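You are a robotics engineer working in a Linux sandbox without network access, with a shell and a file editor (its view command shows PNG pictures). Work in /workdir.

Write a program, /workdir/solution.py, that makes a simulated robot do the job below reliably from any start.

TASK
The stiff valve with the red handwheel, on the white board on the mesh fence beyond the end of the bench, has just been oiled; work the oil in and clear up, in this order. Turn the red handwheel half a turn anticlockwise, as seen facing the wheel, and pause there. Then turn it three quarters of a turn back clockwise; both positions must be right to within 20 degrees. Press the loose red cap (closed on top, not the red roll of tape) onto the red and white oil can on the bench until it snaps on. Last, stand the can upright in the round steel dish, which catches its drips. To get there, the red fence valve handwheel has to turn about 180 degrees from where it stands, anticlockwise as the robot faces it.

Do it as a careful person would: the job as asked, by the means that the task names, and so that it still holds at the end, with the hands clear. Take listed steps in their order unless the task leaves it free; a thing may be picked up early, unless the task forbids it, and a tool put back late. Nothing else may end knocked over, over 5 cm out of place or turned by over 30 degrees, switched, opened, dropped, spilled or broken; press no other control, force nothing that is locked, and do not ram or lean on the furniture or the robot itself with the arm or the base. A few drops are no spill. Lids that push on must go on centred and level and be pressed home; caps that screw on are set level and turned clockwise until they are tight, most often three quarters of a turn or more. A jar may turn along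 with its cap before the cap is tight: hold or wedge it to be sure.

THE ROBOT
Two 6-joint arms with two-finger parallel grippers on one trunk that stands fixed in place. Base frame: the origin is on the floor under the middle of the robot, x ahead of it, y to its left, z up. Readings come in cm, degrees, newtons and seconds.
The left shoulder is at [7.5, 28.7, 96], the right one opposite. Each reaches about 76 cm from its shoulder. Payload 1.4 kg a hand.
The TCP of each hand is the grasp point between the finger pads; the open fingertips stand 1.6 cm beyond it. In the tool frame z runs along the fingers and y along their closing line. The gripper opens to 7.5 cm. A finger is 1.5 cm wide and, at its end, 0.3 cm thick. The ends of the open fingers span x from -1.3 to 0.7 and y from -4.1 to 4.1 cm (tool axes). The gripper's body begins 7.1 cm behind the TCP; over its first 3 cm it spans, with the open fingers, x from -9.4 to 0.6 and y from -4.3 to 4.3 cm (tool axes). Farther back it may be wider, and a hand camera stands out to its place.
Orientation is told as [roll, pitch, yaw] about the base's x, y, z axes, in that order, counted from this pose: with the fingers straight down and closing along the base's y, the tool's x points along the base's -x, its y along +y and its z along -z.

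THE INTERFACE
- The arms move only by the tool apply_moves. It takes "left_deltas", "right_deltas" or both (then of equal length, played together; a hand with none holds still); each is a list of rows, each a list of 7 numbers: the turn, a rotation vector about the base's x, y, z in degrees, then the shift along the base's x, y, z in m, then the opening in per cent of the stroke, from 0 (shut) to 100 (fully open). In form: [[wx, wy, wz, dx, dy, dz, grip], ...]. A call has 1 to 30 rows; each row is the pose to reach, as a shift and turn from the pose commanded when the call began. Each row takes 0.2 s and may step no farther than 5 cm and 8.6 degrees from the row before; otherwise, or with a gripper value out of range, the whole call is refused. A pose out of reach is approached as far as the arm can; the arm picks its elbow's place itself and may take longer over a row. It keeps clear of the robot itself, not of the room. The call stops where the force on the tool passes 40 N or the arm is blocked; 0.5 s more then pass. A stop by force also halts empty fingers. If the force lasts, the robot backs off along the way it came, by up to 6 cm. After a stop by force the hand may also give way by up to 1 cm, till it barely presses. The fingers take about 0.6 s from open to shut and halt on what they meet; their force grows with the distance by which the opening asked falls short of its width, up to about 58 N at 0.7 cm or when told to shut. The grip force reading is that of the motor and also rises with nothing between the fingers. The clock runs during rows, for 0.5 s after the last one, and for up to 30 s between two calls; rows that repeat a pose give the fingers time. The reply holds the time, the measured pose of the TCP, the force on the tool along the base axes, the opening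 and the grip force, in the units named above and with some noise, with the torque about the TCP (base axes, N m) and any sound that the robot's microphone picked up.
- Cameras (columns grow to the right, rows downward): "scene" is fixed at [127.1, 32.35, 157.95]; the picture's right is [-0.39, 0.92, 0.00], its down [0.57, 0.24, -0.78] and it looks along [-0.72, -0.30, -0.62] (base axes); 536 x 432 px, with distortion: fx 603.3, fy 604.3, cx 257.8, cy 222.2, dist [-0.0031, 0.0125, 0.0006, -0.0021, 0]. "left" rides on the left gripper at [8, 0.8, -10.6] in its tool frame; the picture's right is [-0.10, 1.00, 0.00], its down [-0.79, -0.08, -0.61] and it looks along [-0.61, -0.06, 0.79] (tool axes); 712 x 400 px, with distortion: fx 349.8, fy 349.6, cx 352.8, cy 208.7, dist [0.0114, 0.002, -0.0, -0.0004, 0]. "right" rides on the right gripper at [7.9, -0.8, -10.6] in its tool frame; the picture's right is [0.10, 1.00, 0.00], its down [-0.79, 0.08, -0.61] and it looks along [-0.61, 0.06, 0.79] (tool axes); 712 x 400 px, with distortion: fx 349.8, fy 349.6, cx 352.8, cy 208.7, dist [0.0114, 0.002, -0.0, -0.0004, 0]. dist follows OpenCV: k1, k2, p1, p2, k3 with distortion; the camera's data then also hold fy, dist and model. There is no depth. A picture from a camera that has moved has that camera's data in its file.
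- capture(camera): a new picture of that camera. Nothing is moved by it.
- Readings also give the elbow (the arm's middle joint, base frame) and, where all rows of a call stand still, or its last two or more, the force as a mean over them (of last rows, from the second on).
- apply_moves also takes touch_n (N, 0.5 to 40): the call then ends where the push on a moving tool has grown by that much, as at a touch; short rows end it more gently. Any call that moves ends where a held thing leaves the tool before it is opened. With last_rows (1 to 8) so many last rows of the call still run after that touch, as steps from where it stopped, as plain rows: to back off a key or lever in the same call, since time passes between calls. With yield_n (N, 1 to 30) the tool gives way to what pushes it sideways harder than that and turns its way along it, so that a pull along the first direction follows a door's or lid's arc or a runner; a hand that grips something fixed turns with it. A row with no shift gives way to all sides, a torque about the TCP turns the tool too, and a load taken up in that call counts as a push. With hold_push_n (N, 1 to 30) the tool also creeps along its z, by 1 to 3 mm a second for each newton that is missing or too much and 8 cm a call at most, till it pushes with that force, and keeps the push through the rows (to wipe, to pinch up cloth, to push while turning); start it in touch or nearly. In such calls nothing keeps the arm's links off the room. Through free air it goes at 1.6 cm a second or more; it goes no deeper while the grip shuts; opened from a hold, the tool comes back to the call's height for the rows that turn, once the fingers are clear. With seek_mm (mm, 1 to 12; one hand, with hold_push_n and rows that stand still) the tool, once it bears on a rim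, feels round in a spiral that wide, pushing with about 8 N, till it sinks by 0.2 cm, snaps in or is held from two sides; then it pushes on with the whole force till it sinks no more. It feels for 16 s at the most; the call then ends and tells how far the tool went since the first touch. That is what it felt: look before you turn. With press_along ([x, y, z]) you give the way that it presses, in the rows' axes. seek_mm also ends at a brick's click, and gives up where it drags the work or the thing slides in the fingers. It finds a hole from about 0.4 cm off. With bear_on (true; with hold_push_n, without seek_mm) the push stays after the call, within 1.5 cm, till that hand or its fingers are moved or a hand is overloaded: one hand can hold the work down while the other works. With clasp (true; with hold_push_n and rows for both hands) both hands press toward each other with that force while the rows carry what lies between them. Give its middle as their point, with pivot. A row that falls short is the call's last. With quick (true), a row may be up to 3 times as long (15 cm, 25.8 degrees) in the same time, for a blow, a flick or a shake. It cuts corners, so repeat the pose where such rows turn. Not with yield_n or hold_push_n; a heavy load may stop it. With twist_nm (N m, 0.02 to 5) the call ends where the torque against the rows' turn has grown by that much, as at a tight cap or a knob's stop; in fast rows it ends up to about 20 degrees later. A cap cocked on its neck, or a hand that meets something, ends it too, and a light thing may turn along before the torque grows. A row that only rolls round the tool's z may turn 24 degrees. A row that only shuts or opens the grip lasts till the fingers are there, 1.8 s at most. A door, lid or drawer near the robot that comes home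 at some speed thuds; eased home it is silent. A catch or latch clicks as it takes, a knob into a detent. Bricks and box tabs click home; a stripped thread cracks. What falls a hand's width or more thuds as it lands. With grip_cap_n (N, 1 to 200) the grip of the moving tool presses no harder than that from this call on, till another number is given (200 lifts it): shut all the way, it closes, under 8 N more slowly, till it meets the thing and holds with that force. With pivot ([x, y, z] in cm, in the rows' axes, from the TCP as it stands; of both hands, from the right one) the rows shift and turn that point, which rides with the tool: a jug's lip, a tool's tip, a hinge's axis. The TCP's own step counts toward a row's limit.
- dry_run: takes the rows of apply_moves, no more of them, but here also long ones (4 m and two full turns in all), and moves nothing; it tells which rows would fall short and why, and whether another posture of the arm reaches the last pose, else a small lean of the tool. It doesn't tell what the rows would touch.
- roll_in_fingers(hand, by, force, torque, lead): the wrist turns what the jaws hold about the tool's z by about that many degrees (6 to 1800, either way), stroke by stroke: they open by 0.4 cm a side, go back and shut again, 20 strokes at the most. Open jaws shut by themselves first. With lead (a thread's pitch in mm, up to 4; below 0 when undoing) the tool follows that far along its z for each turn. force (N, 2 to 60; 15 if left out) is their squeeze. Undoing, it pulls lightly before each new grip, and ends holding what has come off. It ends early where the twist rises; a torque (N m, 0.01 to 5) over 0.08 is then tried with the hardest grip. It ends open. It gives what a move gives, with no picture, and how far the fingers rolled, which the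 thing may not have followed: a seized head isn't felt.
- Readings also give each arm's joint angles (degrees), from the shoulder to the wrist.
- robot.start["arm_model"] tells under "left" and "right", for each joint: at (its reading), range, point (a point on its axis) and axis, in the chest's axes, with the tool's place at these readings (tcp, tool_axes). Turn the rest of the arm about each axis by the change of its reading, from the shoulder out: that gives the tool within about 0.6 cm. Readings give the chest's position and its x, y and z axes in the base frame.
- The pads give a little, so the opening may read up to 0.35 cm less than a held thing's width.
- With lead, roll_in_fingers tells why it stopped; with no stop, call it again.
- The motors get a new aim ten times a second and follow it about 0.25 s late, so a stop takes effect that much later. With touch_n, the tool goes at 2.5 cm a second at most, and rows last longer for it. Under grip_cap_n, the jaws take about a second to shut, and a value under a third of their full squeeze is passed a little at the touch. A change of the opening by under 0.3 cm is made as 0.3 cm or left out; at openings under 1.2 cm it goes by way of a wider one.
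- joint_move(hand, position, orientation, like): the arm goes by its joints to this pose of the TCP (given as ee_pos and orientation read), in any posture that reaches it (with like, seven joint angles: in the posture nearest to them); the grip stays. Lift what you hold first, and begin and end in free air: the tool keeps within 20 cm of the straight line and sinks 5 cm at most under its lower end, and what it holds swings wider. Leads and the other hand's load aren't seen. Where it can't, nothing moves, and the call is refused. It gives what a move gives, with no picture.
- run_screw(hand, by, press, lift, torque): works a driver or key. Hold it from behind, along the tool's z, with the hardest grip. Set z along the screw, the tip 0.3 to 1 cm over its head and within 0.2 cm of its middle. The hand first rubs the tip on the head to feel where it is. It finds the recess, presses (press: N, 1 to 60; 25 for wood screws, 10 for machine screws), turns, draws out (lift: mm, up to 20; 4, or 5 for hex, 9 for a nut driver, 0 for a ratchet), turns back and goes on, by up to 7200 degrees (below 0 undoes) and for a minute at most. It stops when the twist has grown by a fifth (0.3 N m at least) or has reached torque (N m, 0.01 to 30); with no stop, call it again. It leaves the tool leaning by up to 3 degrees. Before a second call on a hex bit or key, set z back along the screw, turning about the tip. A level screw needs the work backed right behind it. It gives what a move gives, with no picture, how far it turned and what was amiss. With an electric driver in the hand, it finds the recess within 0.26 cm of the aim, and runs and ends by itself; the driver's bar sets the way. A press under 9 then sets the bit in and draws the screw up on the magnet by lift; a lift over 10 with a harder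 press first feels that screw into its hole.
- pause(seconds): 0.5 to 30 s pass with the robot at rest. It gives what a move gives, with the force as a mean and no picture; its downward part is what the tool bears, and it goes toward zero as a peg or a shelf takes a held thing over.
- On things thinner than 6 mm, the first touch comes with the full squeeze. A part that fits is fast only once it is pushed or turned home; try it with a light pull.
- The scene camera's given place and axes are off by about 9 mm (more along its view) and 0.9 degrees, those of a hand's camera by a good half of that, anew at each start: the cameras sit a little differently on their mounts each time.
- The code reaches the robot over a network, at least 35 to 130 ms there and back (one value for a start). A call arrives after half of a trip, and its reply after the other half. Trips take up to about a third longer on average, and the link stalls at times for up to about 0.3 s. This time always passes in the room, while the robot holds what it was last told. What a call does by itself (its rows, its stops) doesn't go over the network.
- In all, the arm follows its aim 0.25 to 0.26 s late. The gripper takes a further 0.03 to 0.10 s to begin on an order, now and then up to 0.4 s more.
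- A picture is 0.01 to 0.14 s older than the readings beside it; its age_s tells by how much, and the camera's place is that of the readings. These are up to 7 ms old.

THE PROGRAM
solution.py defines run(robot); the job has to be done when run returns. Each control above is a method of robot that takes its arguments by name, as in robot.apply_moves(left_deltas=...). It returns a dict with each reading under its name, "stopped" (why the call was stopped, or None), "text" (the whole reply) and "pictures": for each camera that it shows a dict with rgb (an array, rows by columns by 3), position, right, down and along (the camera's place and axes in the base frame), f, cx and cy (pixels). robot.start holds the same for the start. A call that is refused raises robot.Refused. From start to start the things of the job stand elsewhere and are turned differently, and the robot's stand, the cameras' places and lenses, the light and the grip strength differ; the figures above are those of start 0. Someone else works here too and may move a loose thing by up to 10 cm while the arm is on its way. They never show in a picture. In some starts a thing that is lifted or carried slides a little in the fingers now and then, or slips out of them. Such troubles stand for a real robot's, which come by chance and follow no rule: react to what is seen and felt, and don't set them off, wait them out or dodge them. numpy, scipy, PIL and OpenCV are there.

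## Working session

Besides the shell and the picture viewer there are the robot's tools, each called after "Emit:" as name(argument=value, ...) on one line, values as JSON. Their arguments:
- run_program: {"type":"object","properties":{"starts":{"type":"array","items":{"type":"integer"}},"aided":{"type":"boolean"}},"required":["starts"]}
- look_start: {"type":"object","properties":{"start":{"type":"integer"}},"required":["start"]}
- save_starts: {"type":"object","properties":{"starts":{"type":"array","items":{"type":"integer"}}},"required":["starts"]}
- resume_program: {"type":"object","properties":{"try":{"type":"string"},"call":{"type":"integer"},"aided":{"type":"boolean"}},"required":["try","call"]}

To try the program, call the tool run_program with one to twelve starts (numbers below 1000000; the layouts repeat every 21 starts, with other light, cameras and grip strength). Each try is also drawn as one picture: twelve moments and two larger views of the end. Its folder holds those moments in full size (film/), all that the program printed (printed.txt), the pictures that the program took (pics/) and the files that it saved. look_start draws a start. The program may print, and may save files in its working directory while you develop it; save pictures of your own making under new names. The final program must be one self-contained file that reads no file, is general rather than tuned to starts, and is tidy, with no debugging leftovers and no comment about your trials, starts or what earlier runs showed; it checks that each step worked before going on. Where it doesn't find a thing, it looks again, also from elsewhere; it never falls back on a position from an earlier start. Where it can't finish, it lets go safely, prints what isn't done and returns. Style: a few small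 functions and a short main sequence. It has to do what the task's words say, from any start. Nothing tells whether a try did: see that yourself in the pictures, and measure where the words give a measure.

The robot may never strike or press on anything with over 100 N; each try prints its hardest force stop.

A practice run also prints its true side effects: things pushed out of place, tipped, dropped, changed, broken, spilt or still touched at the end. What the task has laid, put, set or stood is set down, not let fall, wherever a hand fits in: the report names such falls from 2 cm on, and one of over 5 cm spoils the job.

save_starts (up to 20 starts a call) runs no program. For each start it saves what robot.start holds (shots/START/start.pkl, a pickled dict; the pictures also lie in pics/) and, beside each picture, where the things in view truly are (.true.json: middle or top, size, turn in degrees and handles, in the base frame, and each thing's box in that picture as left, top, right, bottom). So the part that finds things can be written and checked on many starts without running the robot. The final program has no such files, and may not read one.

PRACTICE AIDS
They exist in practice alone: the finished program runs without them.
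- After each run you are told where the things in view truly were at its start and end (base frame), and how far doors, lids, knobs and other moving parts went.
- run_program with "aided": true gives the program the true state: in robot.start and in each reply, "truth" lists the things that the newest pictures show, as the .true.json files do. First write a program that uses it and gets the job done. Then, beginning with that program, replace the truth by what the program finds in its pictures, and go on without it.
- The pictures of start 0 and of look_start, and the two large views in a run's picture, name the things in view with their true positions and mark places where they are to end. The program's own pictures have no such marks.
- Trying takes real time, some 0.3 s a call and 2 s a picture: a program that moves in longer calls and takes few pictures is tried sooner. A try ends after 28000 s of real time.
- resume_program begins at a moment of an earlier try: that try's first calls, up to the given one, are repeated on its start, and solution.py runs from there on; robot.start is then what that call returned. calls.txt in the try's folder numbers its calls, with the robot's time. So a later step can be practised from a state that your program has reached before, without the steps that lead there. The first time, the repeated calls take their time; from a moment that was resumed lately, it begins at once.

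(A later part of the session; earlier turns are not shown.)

```bash
cd /workdir; cat build.sh; wc -l src/*; cat src/1_arm.py
```

```text
#!/bin/sh
cd /workdir
cat src/1_arm.py src/2_vision.py src/3_job.py > solution.py
for f in "$@"; do cat src/$f.py >> solution.py; done
python -m py_compile solution.py && wc -l solution.py
  208 src/1_arm.py
  398 src/2_vision.py
  528 src/3_job.py
   66 src/hooks.py
    3 src/novalve.py
 1203 total
"""Works the oil into the fence valve, snaps the cap onto the oil can and stands the can in the dish.

Lengths are in cm, angles in degrees, forces in newtons, all in the robot's base frame.
"""
import re
from collections import namedtuple
from contextlib import suppress
from itertools import product

import cv2
import numpy as np
from scipy.optimize import least_squares
from scipy.spatial.transform import Rotation

UP = np.array([0., 0., 1.])
TOOL_DOWN = np.diag([-1., 1., -1.])


class Failed(Exception):
    """A step did not go as it should."""


# ---------------------------------------------------------------- geometry

def unit(v):
    return np.asarray(v, float) / np.linalg.norm(v)


def rotation(vector):
    return Rotation.from_rotvec(vector, degrees=True).as_matrix()


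def rotvec(R):
    return Rotation.from_matrix(R).as_rotvec(degrees=True)


def bearing(v):
    return np.degrees(np.arctan2(v[1], v[0]))


def ahead(heading):
    return rotation(heading * UP)[:, 0]


def apart(a, b):
    """Distance as seen from above."""
    return np.linalg.norm((a - b)[..., :2], axis=-1)


def leaning(heading, dip):
    """Tool axes with the fingers along heading and dip below the level, the camera underneath."""
    return rotation(heading * UP) @ rotation([0, dip - 90, 0]) @ TOOL_DOWN


# ---------------------------------------------------------------- the arms

class Link:
    """Passes calls on to the robot and listens for the cap, which snaps on and pops off."""

    def __init__(self, robot):
        self.robot, self.start, self.snapped = robot, robot.start, False

    def __call__(self, control, **arguments):
        try:
            reply = getattr(self.robot, control)(**arguments)
        except self.robot.Refused as why:
            raise Failed(why)
        for sound in re.findall("snap|pop", " ".join(re.findall("(?m)^heard.*", reply["text"]))):
            self.snapped = sound == "snap"
        return reply

    def view(self, camera):
        return View(self("capture", camera=camera)["pictures"][camera])


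class Arm:
    """One arm with soft joints: its aim is the goal plus what friction and the load take away."""
    JOINTS = [0, 1, 3, 4, 5, 6]
    STIFFNESS = np.array([80., 80., 80., 10., 10., 10.])  # N m / rad

    def __init__(self, link, side):
        self.link, self.side = link, side
        model = link.start["arm_model"][side]
        self.at, self.points, self.axes, limits = (
            np.array(model[key], float)[self.JOINTS] for key in ("at", "point", "axis", "range"))
        self.low, self.high = limits.T
        self.chest = np.array(link.start["chest position"], float)
        self.base = self.chest + self.points[0]
        self.tool = np.array(model["tcp"]), Rotation.from_matrix(np.transpose(model["tool_axes"])).as_matrix()
        self.slack = np.eye(3)  # true tool axes = read tool axes @ slack
        self.opening = 100.
        self.read(link.start)
        self.restart()

    def read(self, reply):
        def reading(name):
            return np.array(reply[f"{self.side}_{name}"], float)
        self.p, self.width, self.squeeze = reading("ee_pos"), float(reading("grip_width")), float(reading("grip_force"))
        self.R = Rotation.from_euler("xyz", reading("orientation"), degrees=True).as_matrix() @ TOOL_DOWN
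        self.q = self.solve(self.p, self.R, reading("joint angles")[self.JOINTS])[0]

    def restart(self):
        """Takes the measured pose as the commanded one."""
        self.told = self.p, self.R
        self.goal, self.aim, self.trim, self.push = self.q, self.q, np.zeros(6), 0.

    def forward(self, q):
        """TCP, tool axes and Jacobian (per radian) at the joint angles q."""
        R, t, axes, points = np.eye(3), self.chest, [], []
        for step, axis, point in zip(rotation(self.axes * (q - self.at)[:, None]), self.axes, self.points):
            axes.append(R @ axis)
            points.append(R @ point + t)
            R, t = R @ step, t + R @ (point - step @ point)
        p = R @ self.tool[0] + t
        return p, R @ self.tool[1], np.hstack([np.cross(axes, p - points), axes]).T

    def solve(self, p, R, q):
        """Joint angles nearest to a pose as read, and by how much they miss it."""
        weight = np.array([1, 1, 1, 20, 20, 20.])
        for _ in range(40):
            at, axes, jacobian = self.forward(q)
            miss, A = np.r_[p - at, np.radians(rotvec(R @ axes.T))] * weight, jacobian * weight[:, None]
            step = np.degrees(np.linalg.solve(A.T @ A + (.01 + np.linalg.norm(miss)) * np.eye(6), A.T @ miss))
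            q, before = np.clip(q + step / max(1, np.abs(step).max() / 25), self.low, self.high), q
            if np.abs(q - before).max() < .01:
                break
        return q, np.linalg.norm(miss)

    def joints(self, p, R, seed=None):
        """Joint angles that give the tool this true pose, or None."""
        if seed is None:
            seed = np.array([-bearing(p - self.base), 40, 100, 0, 90, 0])
        q, miss = self.solve(p, R @ self.slack.T, seed)
        return q if miss < .3 else None

    def pose(self):
        """The true pose that the arm is meant to have."""
        p, R, _ = self.forward(self.goal)
        return p, R @ self.slack

    def send(self, poses, **options):
        """Plays poses of the TCP as rows."""
        for first in range(0, len(poses), 30):
            part = poses[first:first + 30]
            rows = [[*rotvec(R @ self.told[1].T).tolist(), *((p - self.told[0]) / 100).tolist(), self.opening]
                    for p, R in part]
            reply = self.link("apply_moves", **{f"{self.side}_deltas": rows}, **options)
            self.read(reply)
            self.told = part[-1]
            if reply["stopped"]:
                self.restart()
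                raise Failed(reply["stopped"])

    def follow(self, goals, speed=3.):
        """Goes through joint goals, starting and ending gently, at about speed cm a row."""
        aims = [self.aim] + [np.clip(q + self.trim - np.degrees(self.forward(q)[2][2] / 100 * self.push / self.STIFFNESS),
                                     self.low, self.high) for q in goals]
        path = np.vstack([np.linspace(a, b, 2 + int(np.abs(b - a).max() / 3))[1:] for a, b in zip(aims, aims[1:])])
        path = np.vstack([aims[0], path])
        poses = [self.forward(q)[:2] for q in path]
        length = np.cumsum([0] + [max(np.linalg.norm(a[0] - b[0]), np.linalg.norm(rotvec(a[1] @ b[1].T)) / 1.8) + 1e-6
                                  for a, b in zip(poses, poses[1:])])
        t = np.linspace(0, 1, 2 + int(length[-1] / speed))[1:]
        stops = length[-1] * (t - np.sin(2 * np.pi * t) / (6 * np.pi))
        rows = np.transpose([np.interp(stops, length, column) for column in path.T])
        self.goal, self.aim = goals[-1], aims[-1]
        self.send([self.forward(q)[:2] for q in rows])

    def through(self, poses, speed=3.):
        """Goes through true poses that lie close together."""
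        goals = [self.goal]
        for p, R in poses:
            goals.append(self.joints(p, R, goals[-1]))
            if goals[-1] is None:
                raise Failed(f"the {self.side} arm can't reach {np.round(p)}")
        self.follow(goals[1:], speed)

    def swing(self, p, R):
        """Goes to a pose by the joints, through free air."""
        goal = self.joints(p, R)
        if goal is None:
            raise Failed(f"the {self.side} arm can't reach {np.round(p)}")
        self.trim = np.zeros(6)
        self.follow([goal])

    def slide(self, p, R=None, speed=2.):
        """Goes to a pose in a straight line."""
        p0, R0 = self.pose()
        turn = np.zeros(3) if R is None else rotvec(R @ R0.T)
        steps = np.linspace(0, 1, 2 + int(np.linalg.norm(p - p0) / 2 + np.linalg.norm(turn) / 6))[1:]
        self.through([(p0 + (p - p0) * t, rotation(turn * t) @ R0) for t in steps], speed)

    def settle(self, within=.15):
        """Trims the aim till the arm has really arrived."""
        p, R, _ = self.forward(self.goal)
        for _ in range(5):
            if np.linalg.norm(p - self.p) < within and np.linalg.norm(rotvec(R @ self.R.T)) < 7 * within:
                break
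            self.trim = self.trim + .75 * np.clip(self.goal - self.q, -4, 4)
            self.follow([self.goal])

    def place(self, p, R=None, within=.15, speed=2.):
        self.slide(p, R, speed)
        self.settle(within)

    def grip(self, opening, force=200):
        self.opening = float(opening)
        self.send([self.told] * (4 if opening else 7), grip_cap_n=force)
```

```bash
cd /workdir; cat src/2_vision.py
```

```text
# ---------------------------------------------------------------- pictures

class View:
    """A picture without distortion, with the camera's place and axes (right, down, along)."""

    def __init__(self, picture):
        self.K = np.array([[picture["f"], 0, picture["cx"]], [0, picture.get("fy", picture["f"]), picture["cy"]], [0, 0, 1]])
        rgb = np.ascontiguousarray(picture["rgb"])
        maps = cv2.initUndistortRectifyMap(self.K, np.array(picture.get("dist", np.zeros(5)), float), None, self.K,
                                           rgb.shape[1::-1], cv2.CV_32FC1)
        self.rgb = cv2.remap(rgb, *maps, cv2.INTER_LINEAR, borderMode=cv2.BORDER_REPLICATE).astype(np.float32)
        self.grey = self.rgb.mean(2)
        self.place = np.array(picture["position"], float)
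        self.axes = Rotation.from_matrix(np.c_[picture["right"], picture["down"], picture["along"]]).as_matrix()
        self.hidden = np.ones(self.grey.shape, bool)
        self.hidden[4:-4, 4:-4] = False
        white = np.median(self.rgb[self.grey >= np.median(self.grey)], 0)
        r, g, b = cv2.split(cv2.GaussianBlur(self.rgb, (0, 0), .8) * (white[1] / white))
        self.red = (r - g - 1.5 * np.maximum(g - b, 0)) / (r + 12) > .25

    def pixels(self, points):
        c = (points - self.place) @ (self.axes @ self.K.T)
        return np.clip(c[..., :2] / np.maximum(c[..., 2:], 1e-3), -2000, 2000)

    def rays(self, pixels):
        return np.insert(np.asarray(pixels, float), 2, 1, -1) @ np.linalg.inv(self.K).T @ self.axes.T

    def on_plane(self, pixels, point, normal=UP):
        rays = self.rays(pixels)
        return self.place + rays * ((point - self.place) @ normal / (rays @ normal))[..., None]

    def covered(self, points):
        """The pixels that the convex body with these corners covers."""
        mask = np.zeros(self.grey.shape, np.uint8)
        cv2.fillConvexPoly(mask, cv2.convexHull(self.pixels(points).round().astype(np.int32)), 1)
        return mask > 0

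    def edges(self, blur, hidden=False):
        """For each pixel, the doubled direction of the gradient as a vector no longer than 1."""
        image = cv2.GaussianBlur(np.sqrt(self.rgb + 5), (0, 0), blur)
        gx, gy = cv2.Sobel(image, -1, 1, 0) / 8, cv2.Sobel(image, -1, 0, 1) / 8
        xx, yy, xy = (gx * gx).mean(2), (gy * gy).mean(2), (gx * gy).mean(2)
        scale = cv2.dilate(xx + yy, np.ones((int(2 * blur) * 2 + 1,) * 2)) + (.1 / blur) ** 2
        return np.dstack([xx - yy, 2 * xy]) * (~(self.hidden | hidden) / scale)[..., None]

    def red_blobs(self):
        red = cv2.morphologyEx((self.red & ~self.hidden).astype(np.uint8), cv2.MORPH_OPEN, np.ones((3, 3)))
        count, labels, stats, _ = cv2.connectedComponentsWithStats(red)
        return [labels == i for i in range(1, count) if stats[i, cv2.CC_STAT_AREA] >= 100]

    def outline(self, blob, skip=(0, 0)):
        """Sub-pixel points on a blob's outer edge, where it isn't hidden and doesn't face along skip."""
        contours = cv2.findContours(blob.astype(np.uint8), cv2.RETR_EXTERNAL, cv2.CHAIN_APPROX_NONE)[0]
        points = max(contours, key=len)[:, 0].astype(float)
        along = np.roll(points, -3, 0) - np.roll(points, 3, 0)
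        across = along[:, ::-1] * [-1, 1] / (np.linalg.norm(along, axis=1, keepdims=True) + 1e-6)
        steps = np.arange(-3.5, 3.6, .25)
        probes = points[:, None] + across[:, None] * steps[:, None]
        colours = sample(cv2.GaussianBlur((self.rgb / 64) ** 2.2, (0, 0), .7), probes)
        slope = np.linalg.norm(colours[:, 4:] - colours[:, :-4], axis=2) ** 4 + 1e-15
        points += across * (slope @ steps[2:-2] / slope.sum(1))[:, None]
        return points[(sample(~self.hidden, probes).min(1) > .99) & (across @ skip < .4)]


def sample(image, pixels):
    """The image's values at an n x m array of pixels; 0 outside it."""
    image, pixels = image.astype(np.float32), pixels.astype(np.float32)
    return np.concatenate([cv2.remap(image, pixels[i:i + 30000], None, cv2.INTER_LINEAR)
                           for i in range(0, len(pixels), 30000)])


def grown(mask, pixels):
    return cv2.dilate(mask.astype(np.uint8), np.ones((2 * pixels + 1,) * 2)) > 0


def grid(middle, half, step):
    ticks = [m + step * np.arange(-int(h / step), int(h / step) + 1) for m, h in zip(middle, half)]
    return np.stack(np.meshgrid(*ticks, indexing="ij"), -1)


def room_axes(view, headings):
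    """The three directions that most straight lines of the picture follow, starting from level guesses."""
    lines = cv2.createLineSegmentDetector().detect((255 * (view.grey / 255) ** .6).astype(np.uint8))[0].reshape(-1, 2, 2)
    length = np.linalg.norm(lines[:, 0] - lines[:, 1], axis=1)
    lines, weight = lines[length > 9], np.minimum(length[length > 9], 80)
    normals = np.cross(view.rays(lines[:, 0]), view.rays(lines[:, 1]))
    normals /= np.linalg.norm(normals, axis=1, keepdims=True)

    def refined(axes):
        for width in np.radians([5, 5, 4, 4, 3, 3, 2, 2, 1.5, 1.5, 1, 1, 1]):
            nearest = axes.T[np.abs(normals @ axes).argmin(1)]
            miss, A = (normals * nearest).sum(1), np.cross(nearest, normals)
            w = weight * np.exp(-.5 * (miss / width) ** 2)
            axes = rotation(np.degrees(np.linalg.solve(A.T @ (A * w[:, None]) + 5 * np.eye(3), -A.T @ (w * miss)))) @ axes
        return w.sum() * (axes[2, 2] > np.cos(np.radians(12))), axes

    return max((refined(rotation(h * UP)) for h in headings), key=lambda fit: fit[0])[1]


def fingertip(grey, guess):
    """The topmost pixel of the dark finger that stands under the guessed pixel."""
    u, v = np.round(guess).astype(int)
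    box = cv2.GaussianBlur(grey, (0, 0), .7)[v - 40:v + 75, u - 60:u + 60]
    finger = np.percentile(box[-20:], 20)
    dark = (box < finger + .3 * (np.median(box[:35]) - finger)).astype(np.uint8)
    dark = cv2.morphologyEx(dark, cv2.MORPH_OPEN, cv2.getStructuringElement(cv2.MORPH_ELLIPSE, (5, 5)))
    labels = cv2.connectedComponents(dark)[1]
    y, x = np.nonzero(labels == np.bincount(labels[-20:][dark[-20:] > 0], minlength=2).argmax())
    return (u - 60 + x[y < y.min() + 4].mean(), v - 40 + y.min()) if len(y) else guess


class Hand(Arm):
    """An arm with its camera, whose pictures are levelled by the room's lines and tied to the fingertips."""
    TIPS = np.array([[.65, -3.88, 1.5], [.65, 3.88, 1.5]])
    FINGER = np.array([(.75, 0, 1.55), (.75, .35, 1.55), (-.3, 0, 1.6), (-1.4, 0, .3), (.9, 0, -6.5),
                       (.9, 2.2, -6.5), (-8, 0, -6.5), (-8, 2.2, -6.5), (-3, 2.9, -4.5)])
    RAIL = np.array([(x, y, z) for x in (.9, -5) for y in (-6, 6) for z in (-6.2, -9)])

    def __init__(self, link, side, room):
        super().__init__(link, side)
        self.room = room
        view = View(link.start["pictures"][side])
        self.backdrops = [view.grey]
        self.tcp_in_camera = (self.p - view.place) @ view.axes
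        self.bias = np.zeros(3)  # from where a survey puts things to where this hand finds them
        self.low_down = False  # among the things on the bench
        self.origin = None  # the pose in which it took what it carries

    def holds(self):
        return self.opening == 0 and 6 < self.width < 6.9

    def above(self, p):
        """The point over p from which the hand passes over everything on the bench."""
        return np.r_[p[:2], BENCH + 23 + self.bias[2]]

    def calibrate(self, view):
        """Finds the TCP from the open fingertips, which alone stay dark in all pictures."""
        self.backdrops.append(view.grey)
        tips = self.p + self.TIPS @ self.R.T
        seen = [fingertip(np.max(self.backdrops, 0), guess) for guess in view.pixels(tips)]
        fit = least_squares(lambda shift: (view.pixels(tips + shift) - seen).ravel(), np.zeros(3))
        if np.abs(fit.fun).max() < 3.5 and np.linalg.norm(fit.x) < 1.8:
            self.tcp_in_camera = (self.p + fit.x - view.place) @ view.axes

    def look(self):
        return self.levelled(self.link.view(self.side))

    def levelled(self, view):
        if len(self.backdrops) < 4 and self.width > 7.4:
            self.calibrate(view)
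        turn = rotation(self.room * UP) @ room_axes(view, self.room + np.array([-4, 0, 4])).T
        if np.linalg.norm(rotvec(turn)) < 12:
            self.slack = self.R.T @ turn @ self.R
        view.tool = self.R @ self.slack
        view.axes = view.tool @ self.R.T @ view.axes
        view.place = self.p - view.axes @ self.tcp_in_camera
        finger = self.FINGER + [0, self.width / 2, 0]
        for part in (finger, finger * [1, -1, 1], self.RAIL):
            view.hidden |= grown(view.covered(self.p + part @ view.tool.T), 4)
        return view


# ---------------------------------------------------------------- finding the things

BENCH = 72.  # height of its top
CAP_HEIGHT, CAP_ON_CAN, CAN_HEIGHT, CAN_RADIUS = 4.6, 15.3, 16.2, 3.3  # CAP_ON_CAN: cap's middle over the can's foot
DISH_HEIGHT, DISH_FLOOR, DISH_RADIUS = 4.2, 1.4, 7.35
CAP_SHAPE = np.vstack([[r * ahead(a) + (h - CAP_HEIGHT / 2) * UP for a in np.arange(0, 360, 7.5)]
                       for r, h in [(3.3, 0), (3.3, 4.25), (3.2, 4.48), (2.95, 4.57)]])

Wheel = namedtuple("Wheel", "middle axis lobes match")
Cap = namedtuple("Cap", "middle axes match")


def fit_wheel(view, blob, axis):
    """Fits a six-lobed wheel on a level axis; lobes is their angle, anticlockwise as one faces it."""
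    edge = view.outline(blob)
    if len(edge) < 40 or (view.rays(edge) @ axis).min() < .25:
        return None
    right = np.cross(axis, UP)
    flat = (view.on_plane(edge, view.place + axis, axis) - view.place) @ (right + 1j * UP)
    slant = flat.mean()

    def misses(x):
        z = flat * x[2] - x[0] - 1j * x[1]
        angle, thickness = 6 * (np.angle(z) - x[3]), .25 * np.abs((z.conj() * slant).real / z)
        return np.abs(z) - thickness - 2.31 * (1 + .081 * np.cos(angle) + .024 * np.cos(2 * angle))

    distance = 2.31 / np.abs(flat - slant).mean()
    start, pixel = [slant.real * distance, slant.imag * distance, distance], distance * (1 + abs(slant) ** 2) / view.K[0, 0]
    fit = min((least_squares(misses, start + [angle], loss="cauchy", f_scale=2 * pixel, max_nfev=30)
               for angle in np.radians([0, 20, 40])), key=lambda fit: fit.cost)
    x, y, distance, angle = fit.x
    middle = view.place + x * right + y * UP + distance * axis
    close = np.abs(fit.fun) < min(.05 + 1.2 * pixel, .25)
    sectors = set(np.angle(flat * distance - x - 1j * y, deg=True)[close] // 15)
    red_hub = sample(view.red, view.pixels(middle + CAP_SHAPE[None, :48] * .15)).mean()
    return Wheel(middle, axis, np.degrees(angle), len(sectors) / 24 * close.mean() * (red_hub < .7))


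def find_wheel(view, axes, base):
    """The red handwheel within an arm's length of base, or None."""
    fits = [fit_wheel(view, blob, axis) for blob in view.red_blobs() for axis in axes]
    fits = [w for w in fits if w and w.match > .45 and np.linalg.norm(w.middle - base) < 80]
    return max(fits, key=lambda w: w.match, default=None)


def fit_cap(view, blob, middle, axes, free, rim=True):
    """Fits the cap to a red blob; free tells which of x, y, z and its two tilts may change.

    Without rim its lower half is left out, which the bench may hide or the can mirror."""
    edge = view.outline(blob, unit(view.pixels(middle - UP) - view.pixels(middle)) * (not rim))[::2]
    if len(edge) < 12:
        return None

    def pose(x):
        change = np.zeros(6)
        change[free] = x
        return middle + change[:3], axes @ rotation(change[3:])

    def corners(x):
        at, turned = pose(x)
        return at + CAP_SHAPE @ turned.T

    def misses(x):
        pixels = view.pixels(corners(x))
        hull = pixels[cv2.convexHull(pixels.astype(np.float32), returnPoints=False)[:, 0]]
        out = (np.roll(hull, -1, 0) - hull)[:, ::-1] * [1, -1]
        out /= np.linalg.norm(out, axis=1, keepdims=True) + 1e-9
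        return np.r_[(edge @ out.T - (hull * out).sum(1)).max(1), .25 * x]

    x = np.zeros(len(free))
    for scale in (10, 3, 1):
        x = least_squares(misses, x, loss="cauchy", f_scale=scale, max_nfev=20).x
    drawn, lowest = view.covered(corners(x)), corners(x)[:48]
    counted = ~view.hidden & (rim | ~view.covered(np.vstack([lowest - 1.5 * UP, lowest + 2.3 * UP])))
    overlap = (drawn & blob)[counted].sum() / max((drawn | blob)[counted].sum(), 1)
    return Cap(*pose(x), overlap * (np.abs(misses(x)) < 2).mean())


def cap_near(view, middle, axes=np.eye(3), tilts=False):
    """The cap in a close view, about where it is expected, or None."""
    off = cv2.distanceTransform((~view.covered(middle + CAP_SHAPE @ axes.T)).astype(np.uint8), cv2.DIST_L2, 3)
    blob = max(view.red_blobs(), key=lambda blob: np.exp(-off[blob] / 40).sum(), default=None)
    if blob is None:
        return None
    if off[blob].mean() > 10:
        middle = view.on_plane(np.argwhere(blob).mean(0)[::-1], middle, ahead(bearing(middle - view.place)))
    blob = ~grown(~grown(blob, 12), 12)  # fills in highlights
    cap = fit_cap(view, blob, middle, axes, [0, 1, 2, 3, 4] if tilts else [0, 1, 2], rim=tilts)
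    return cap if cap and cap.match > .5 else None


def caps_at(view, height):
    """All red blobs that look like an upright cap with its middle at this height."""
    for blob in view.red_blobs():
        middle = view.on_plane(np.argwhere(blob).mean(0)[::-1], height * UP)
        if (middle - view.place) @ view.axes[:, 2] > 8 and np.linalg.norm(middle[:2]) < 95:
            cap = fit_cap(view, blob, middle, np.eye(3), [0, 1])
            if cap and cap.match > .5:
                yield cap


def ring(radius, height, first, last, count):
    """Line pieces of a turned thing: radius, height, angle from the eye's side, and their rates."""
    return lambda eye: [(radius, height, a, 0, 0, 1) for a in np.radians(np.linspace(first, last, count))]


def spokes(radius, height):
    return lambda eye: [(radius, height, a, 1, 0, 0) for a in np.radians(np.arange(0, 360, 30))]


def flanks(profile, step):
    """The pieces of a turned profile's two outlines, for an eye at (distance, height)."""
    def pieces(eye):
        for (r0, h0), (r1, h1) in zip(profile, profile[1:]):
            count = int(np.hypot(r1 - r0, h1 - h0) / step) + 1
            for t in (np.arange(count) + .5) / count:
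                r, h = r0 + (r1 - r0) * t, h0 + (h1 - h0) * t
                cosine = (r + (r0 - r1) / (h1 - h0) * (h - eye[1])) / eye[0]
                angle, shows = np.arccos(np.clip(cosine, -1, 1)), np.abs(cosine) < 1
                yield from ((r, h, side * angle, (r1 - r0) * shows, (h1 - h0) * shows, 0) for side in (-1, 1))
    return pieces


CAN_TOP = [flanks([(3.22, 9), (3.22, 12.5)], .45), flanks([(3.22, 12.5), (3.12, 13), (2.56, 13.95), (1.95, 14.57)], .3),
           ring(3.22, 12.5, -70, 70, 17), ring(3.12, 13, -60, 60, 9), ring(1.53, 14.8, -70, 70, 7), ring(1.31, 14.92, -80, 80, 5)]
CAN_LINES = CAN_TOP + [flanks([(3.25, .5), (3.25, 9)], .7), ring(3.25, .05, -70, 70, 13), ring(3.25, 1.3, -70, 70, 7)]
DISH_LINES = [ring(DISH_RADIUS, 4.15, -175, 175, 36), ring(6.65, .35, 115, 245, 12), spokes(1.5, .3), spokes(2.8, .3)]


def line_pixels(view, lines, feet):
    """Where the lines of a turned thing on each of these feet show, and their directions there."""
    to_eye = view.place - feet
    eye = np.linalg.norm(to_eye[:, :2], axis=1), to_eye[:, 2]
    r, h, a, dr, dh, da = np.transpose([np.broadcast_arrays(*piece, eye[0])[:6] for line in lines for piece in line(eye)], (1, 2, 0))
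    a = a + np.arctan2(to_eye[:, 1:2], to_eye[:, :1])
    c, s = np.cos(a), np.sin(a)
    points = feet[:, None] + np.stack([r * c, r * s, h], -1)
    pixels = view.pixels(points)
    return pixels, view.pixels(points + .01 * np.stack([dr * c - da * s, dr * s + da * c, dh], -1)) - pixels


def line_match(view, edges, lines, feet):
    pixels, along = line_pixels(view, lines, feet)
    along = (along @ [1, 1j]) ** 2
    return -(sample(edges, pixels) @ [1, -1j] * along / (np.abs(along) + 1e-12)).real.mean(1)


def can_match(view, feet):
    """How well the can's lines, and the red band at its foot, fit on each of these feet."""
    band, label, bench = (sample(view.red & ~view.hidden, line_pixels(view, [ring(r, h, -55, 55, 9)], feet)[0]).mean(1)
                          for r, h in ((3.3, .6), (3.3, 3.2), (4.3, 0)))
    return line_match(view, view.edges(1.3), CAN_LINES, feet) * band * (1 - label ** 2) * (1 - bench) - .02


def dish_match(view, feet):
    return line_match(view, view.edges(1.7), DISH_LINES, feet) - .1


def fused(sightings):
    """One place from (view, place, weight) sightings, each surer across its line of sight than along it."""
    A, b = np.zeros((3, 3)), np.zeros(3)
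    for view, place, weight in sightings:
        sight = ahead(bearing(place - view.place))
        trust = weight * (np.eye(3) - .8 * np.outer(sight, sight))
        A, b = A + trust, b + trust @ place
    return np.linalg.solve(A, b)


def locate(views, match, least):
    """The one spot on the bench that the views together support, or None."""
    feet = grid([56, 20, BENCH], [28, 42, 0], .5)[:, :, 0]
    maps = [np.maximum(match(view, feet.reshape(-1, 3)), 0).reshape(feet.shape[:2]) for view in views]
    support = sum(cv2.dilate(m, np.ones((7, 7))) for m in maps)
    best = (support + .3 * cv2.blur(sum(maps), (5, 5))).argmax()
    off = apart(feet, feet.reshape(-1, 3)[best])
    if support.max() < max(least, 1.5 * support[off > 7].max()):
        return None
    near = off < 3
    return fused((view, feet[near][m[near].argmax()], m[near].max()) for view, m in zip(views, maps))


def locate_cap(views, heights):
    """The middle of the upright cap, at one of these heights, or None."""
    seen = [(view, cap.middle, cap.match ** 2) for view in views for height in heights for cap in caps_at(view, height)]
    groups = [[other for other in seen if np.linalg.norm(other[1] - one[1]) < 4] for one in seen]
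    best = max(groups, key=lambda group: sum(weight for _, _, weight in group), default=[])
    return fused(best) if sum(weight for _, _, weight in best) > .5 else None


def bench_edge(views, spot, outward):
    """A point of the first long straight edge that lies this way from a spot on the bench, or None."""
    steps, along = np.arange(4, 30, .25), np.cross(outward, UP)
    points = spot + steps[:, None, None] * outward + np.arange(-8, 8.5, .5)[:, None] * along
    support = 0
    for view in views:
        pixels = view.pixels(points)
        way = ((view.pixels(points + .01 * along) - pixels) @ [1, 1j]) ** 2
        match = -(sample(view.edges(1.3), pixels) @ [1, -1j] * way / (np.abs(way) + 1e-12)).real.mean(1)
        support = support + cv2.dilate(np.maximum(match - .2, 0), np.ones((7, 1)))[:, 0]
    return spot + (steps[support > .5].min() + 1) * outward if support.max() > .5 else None


def bare(views, points, posts):
    """Which of these n x m points of the bench's top show as plain surface past the posts (foot, radius, height)."""
    plain = False
    for view in views:
        image = cv2.GaussianBlur(np.log(view.grey + 10), (0, 0), 1.2)
        busy = np.hypot(cv2.Sobel(image, -1, 1, 0), cv2.Sobel(image, -1, 0, 1)) > .2
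        for foot, radius, height in posts:
            busy |= view.covered(foot + [radius * ahead(a) + h * UP for a in range(0, 360, 30) for h in (0, height)])
        plain = plain | (sample(~grown(busy | view.hidden, 2), view.pixels(points)) > .9)
    return plain


def rim_over_tcp(view, tcp):
    """How high over the TCP the cap's rim shows on the can between the fingers."""
    heights, heading = np.arange(-5, 4, .1), bearing(view.tool[:, 2])
    front = np.array([.3 * ahead(heading) - CAN_RADIUS * ahead(heading + a) for a in range(-20, 21, 5)])
    red = sample(view.red, view.pixels(tcp + heights[:, None, None] * UP + front)).mean(1) > .6
    return heights[np.convolve(red, np.ones(7), "valid").argmax()]


def can_near(view, guess, within):
    """The can's foot, from its top in a close view, or None; of like fits the one nearer the guess wins."""
    foot, red = guess, grown(view.red, 3)
    for blur, across, along, step in ((3, 1, 1, 3), (1.2, .17, 1.3, 1), (1, .035, .14, .4)):
        sight = foot + 13 * UP - view.place
        pixel, side = np.linalg.norm(sight) / view.K[0, 0], unit(np.cross(sight, UP))
        halves = np.maximum(within / pixel * np.array([across, across, along / 4]), 3 * step)
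        feet = foot + grid(np.zeros(3), halves, step).reshape(-1, 3) * pixel @ [side, np.cross(side, unit(sight)), 4 * unit(sight)]
        match = line_match(view, view.edges(blur, red), CAN_TOP, feet)
        best = (match - .02 * np.minimum(((feet - guess) ** 2).sum(1), 6)).argmax()
        foot = feet[best]
    return foot if match[best] > .27 else None
```

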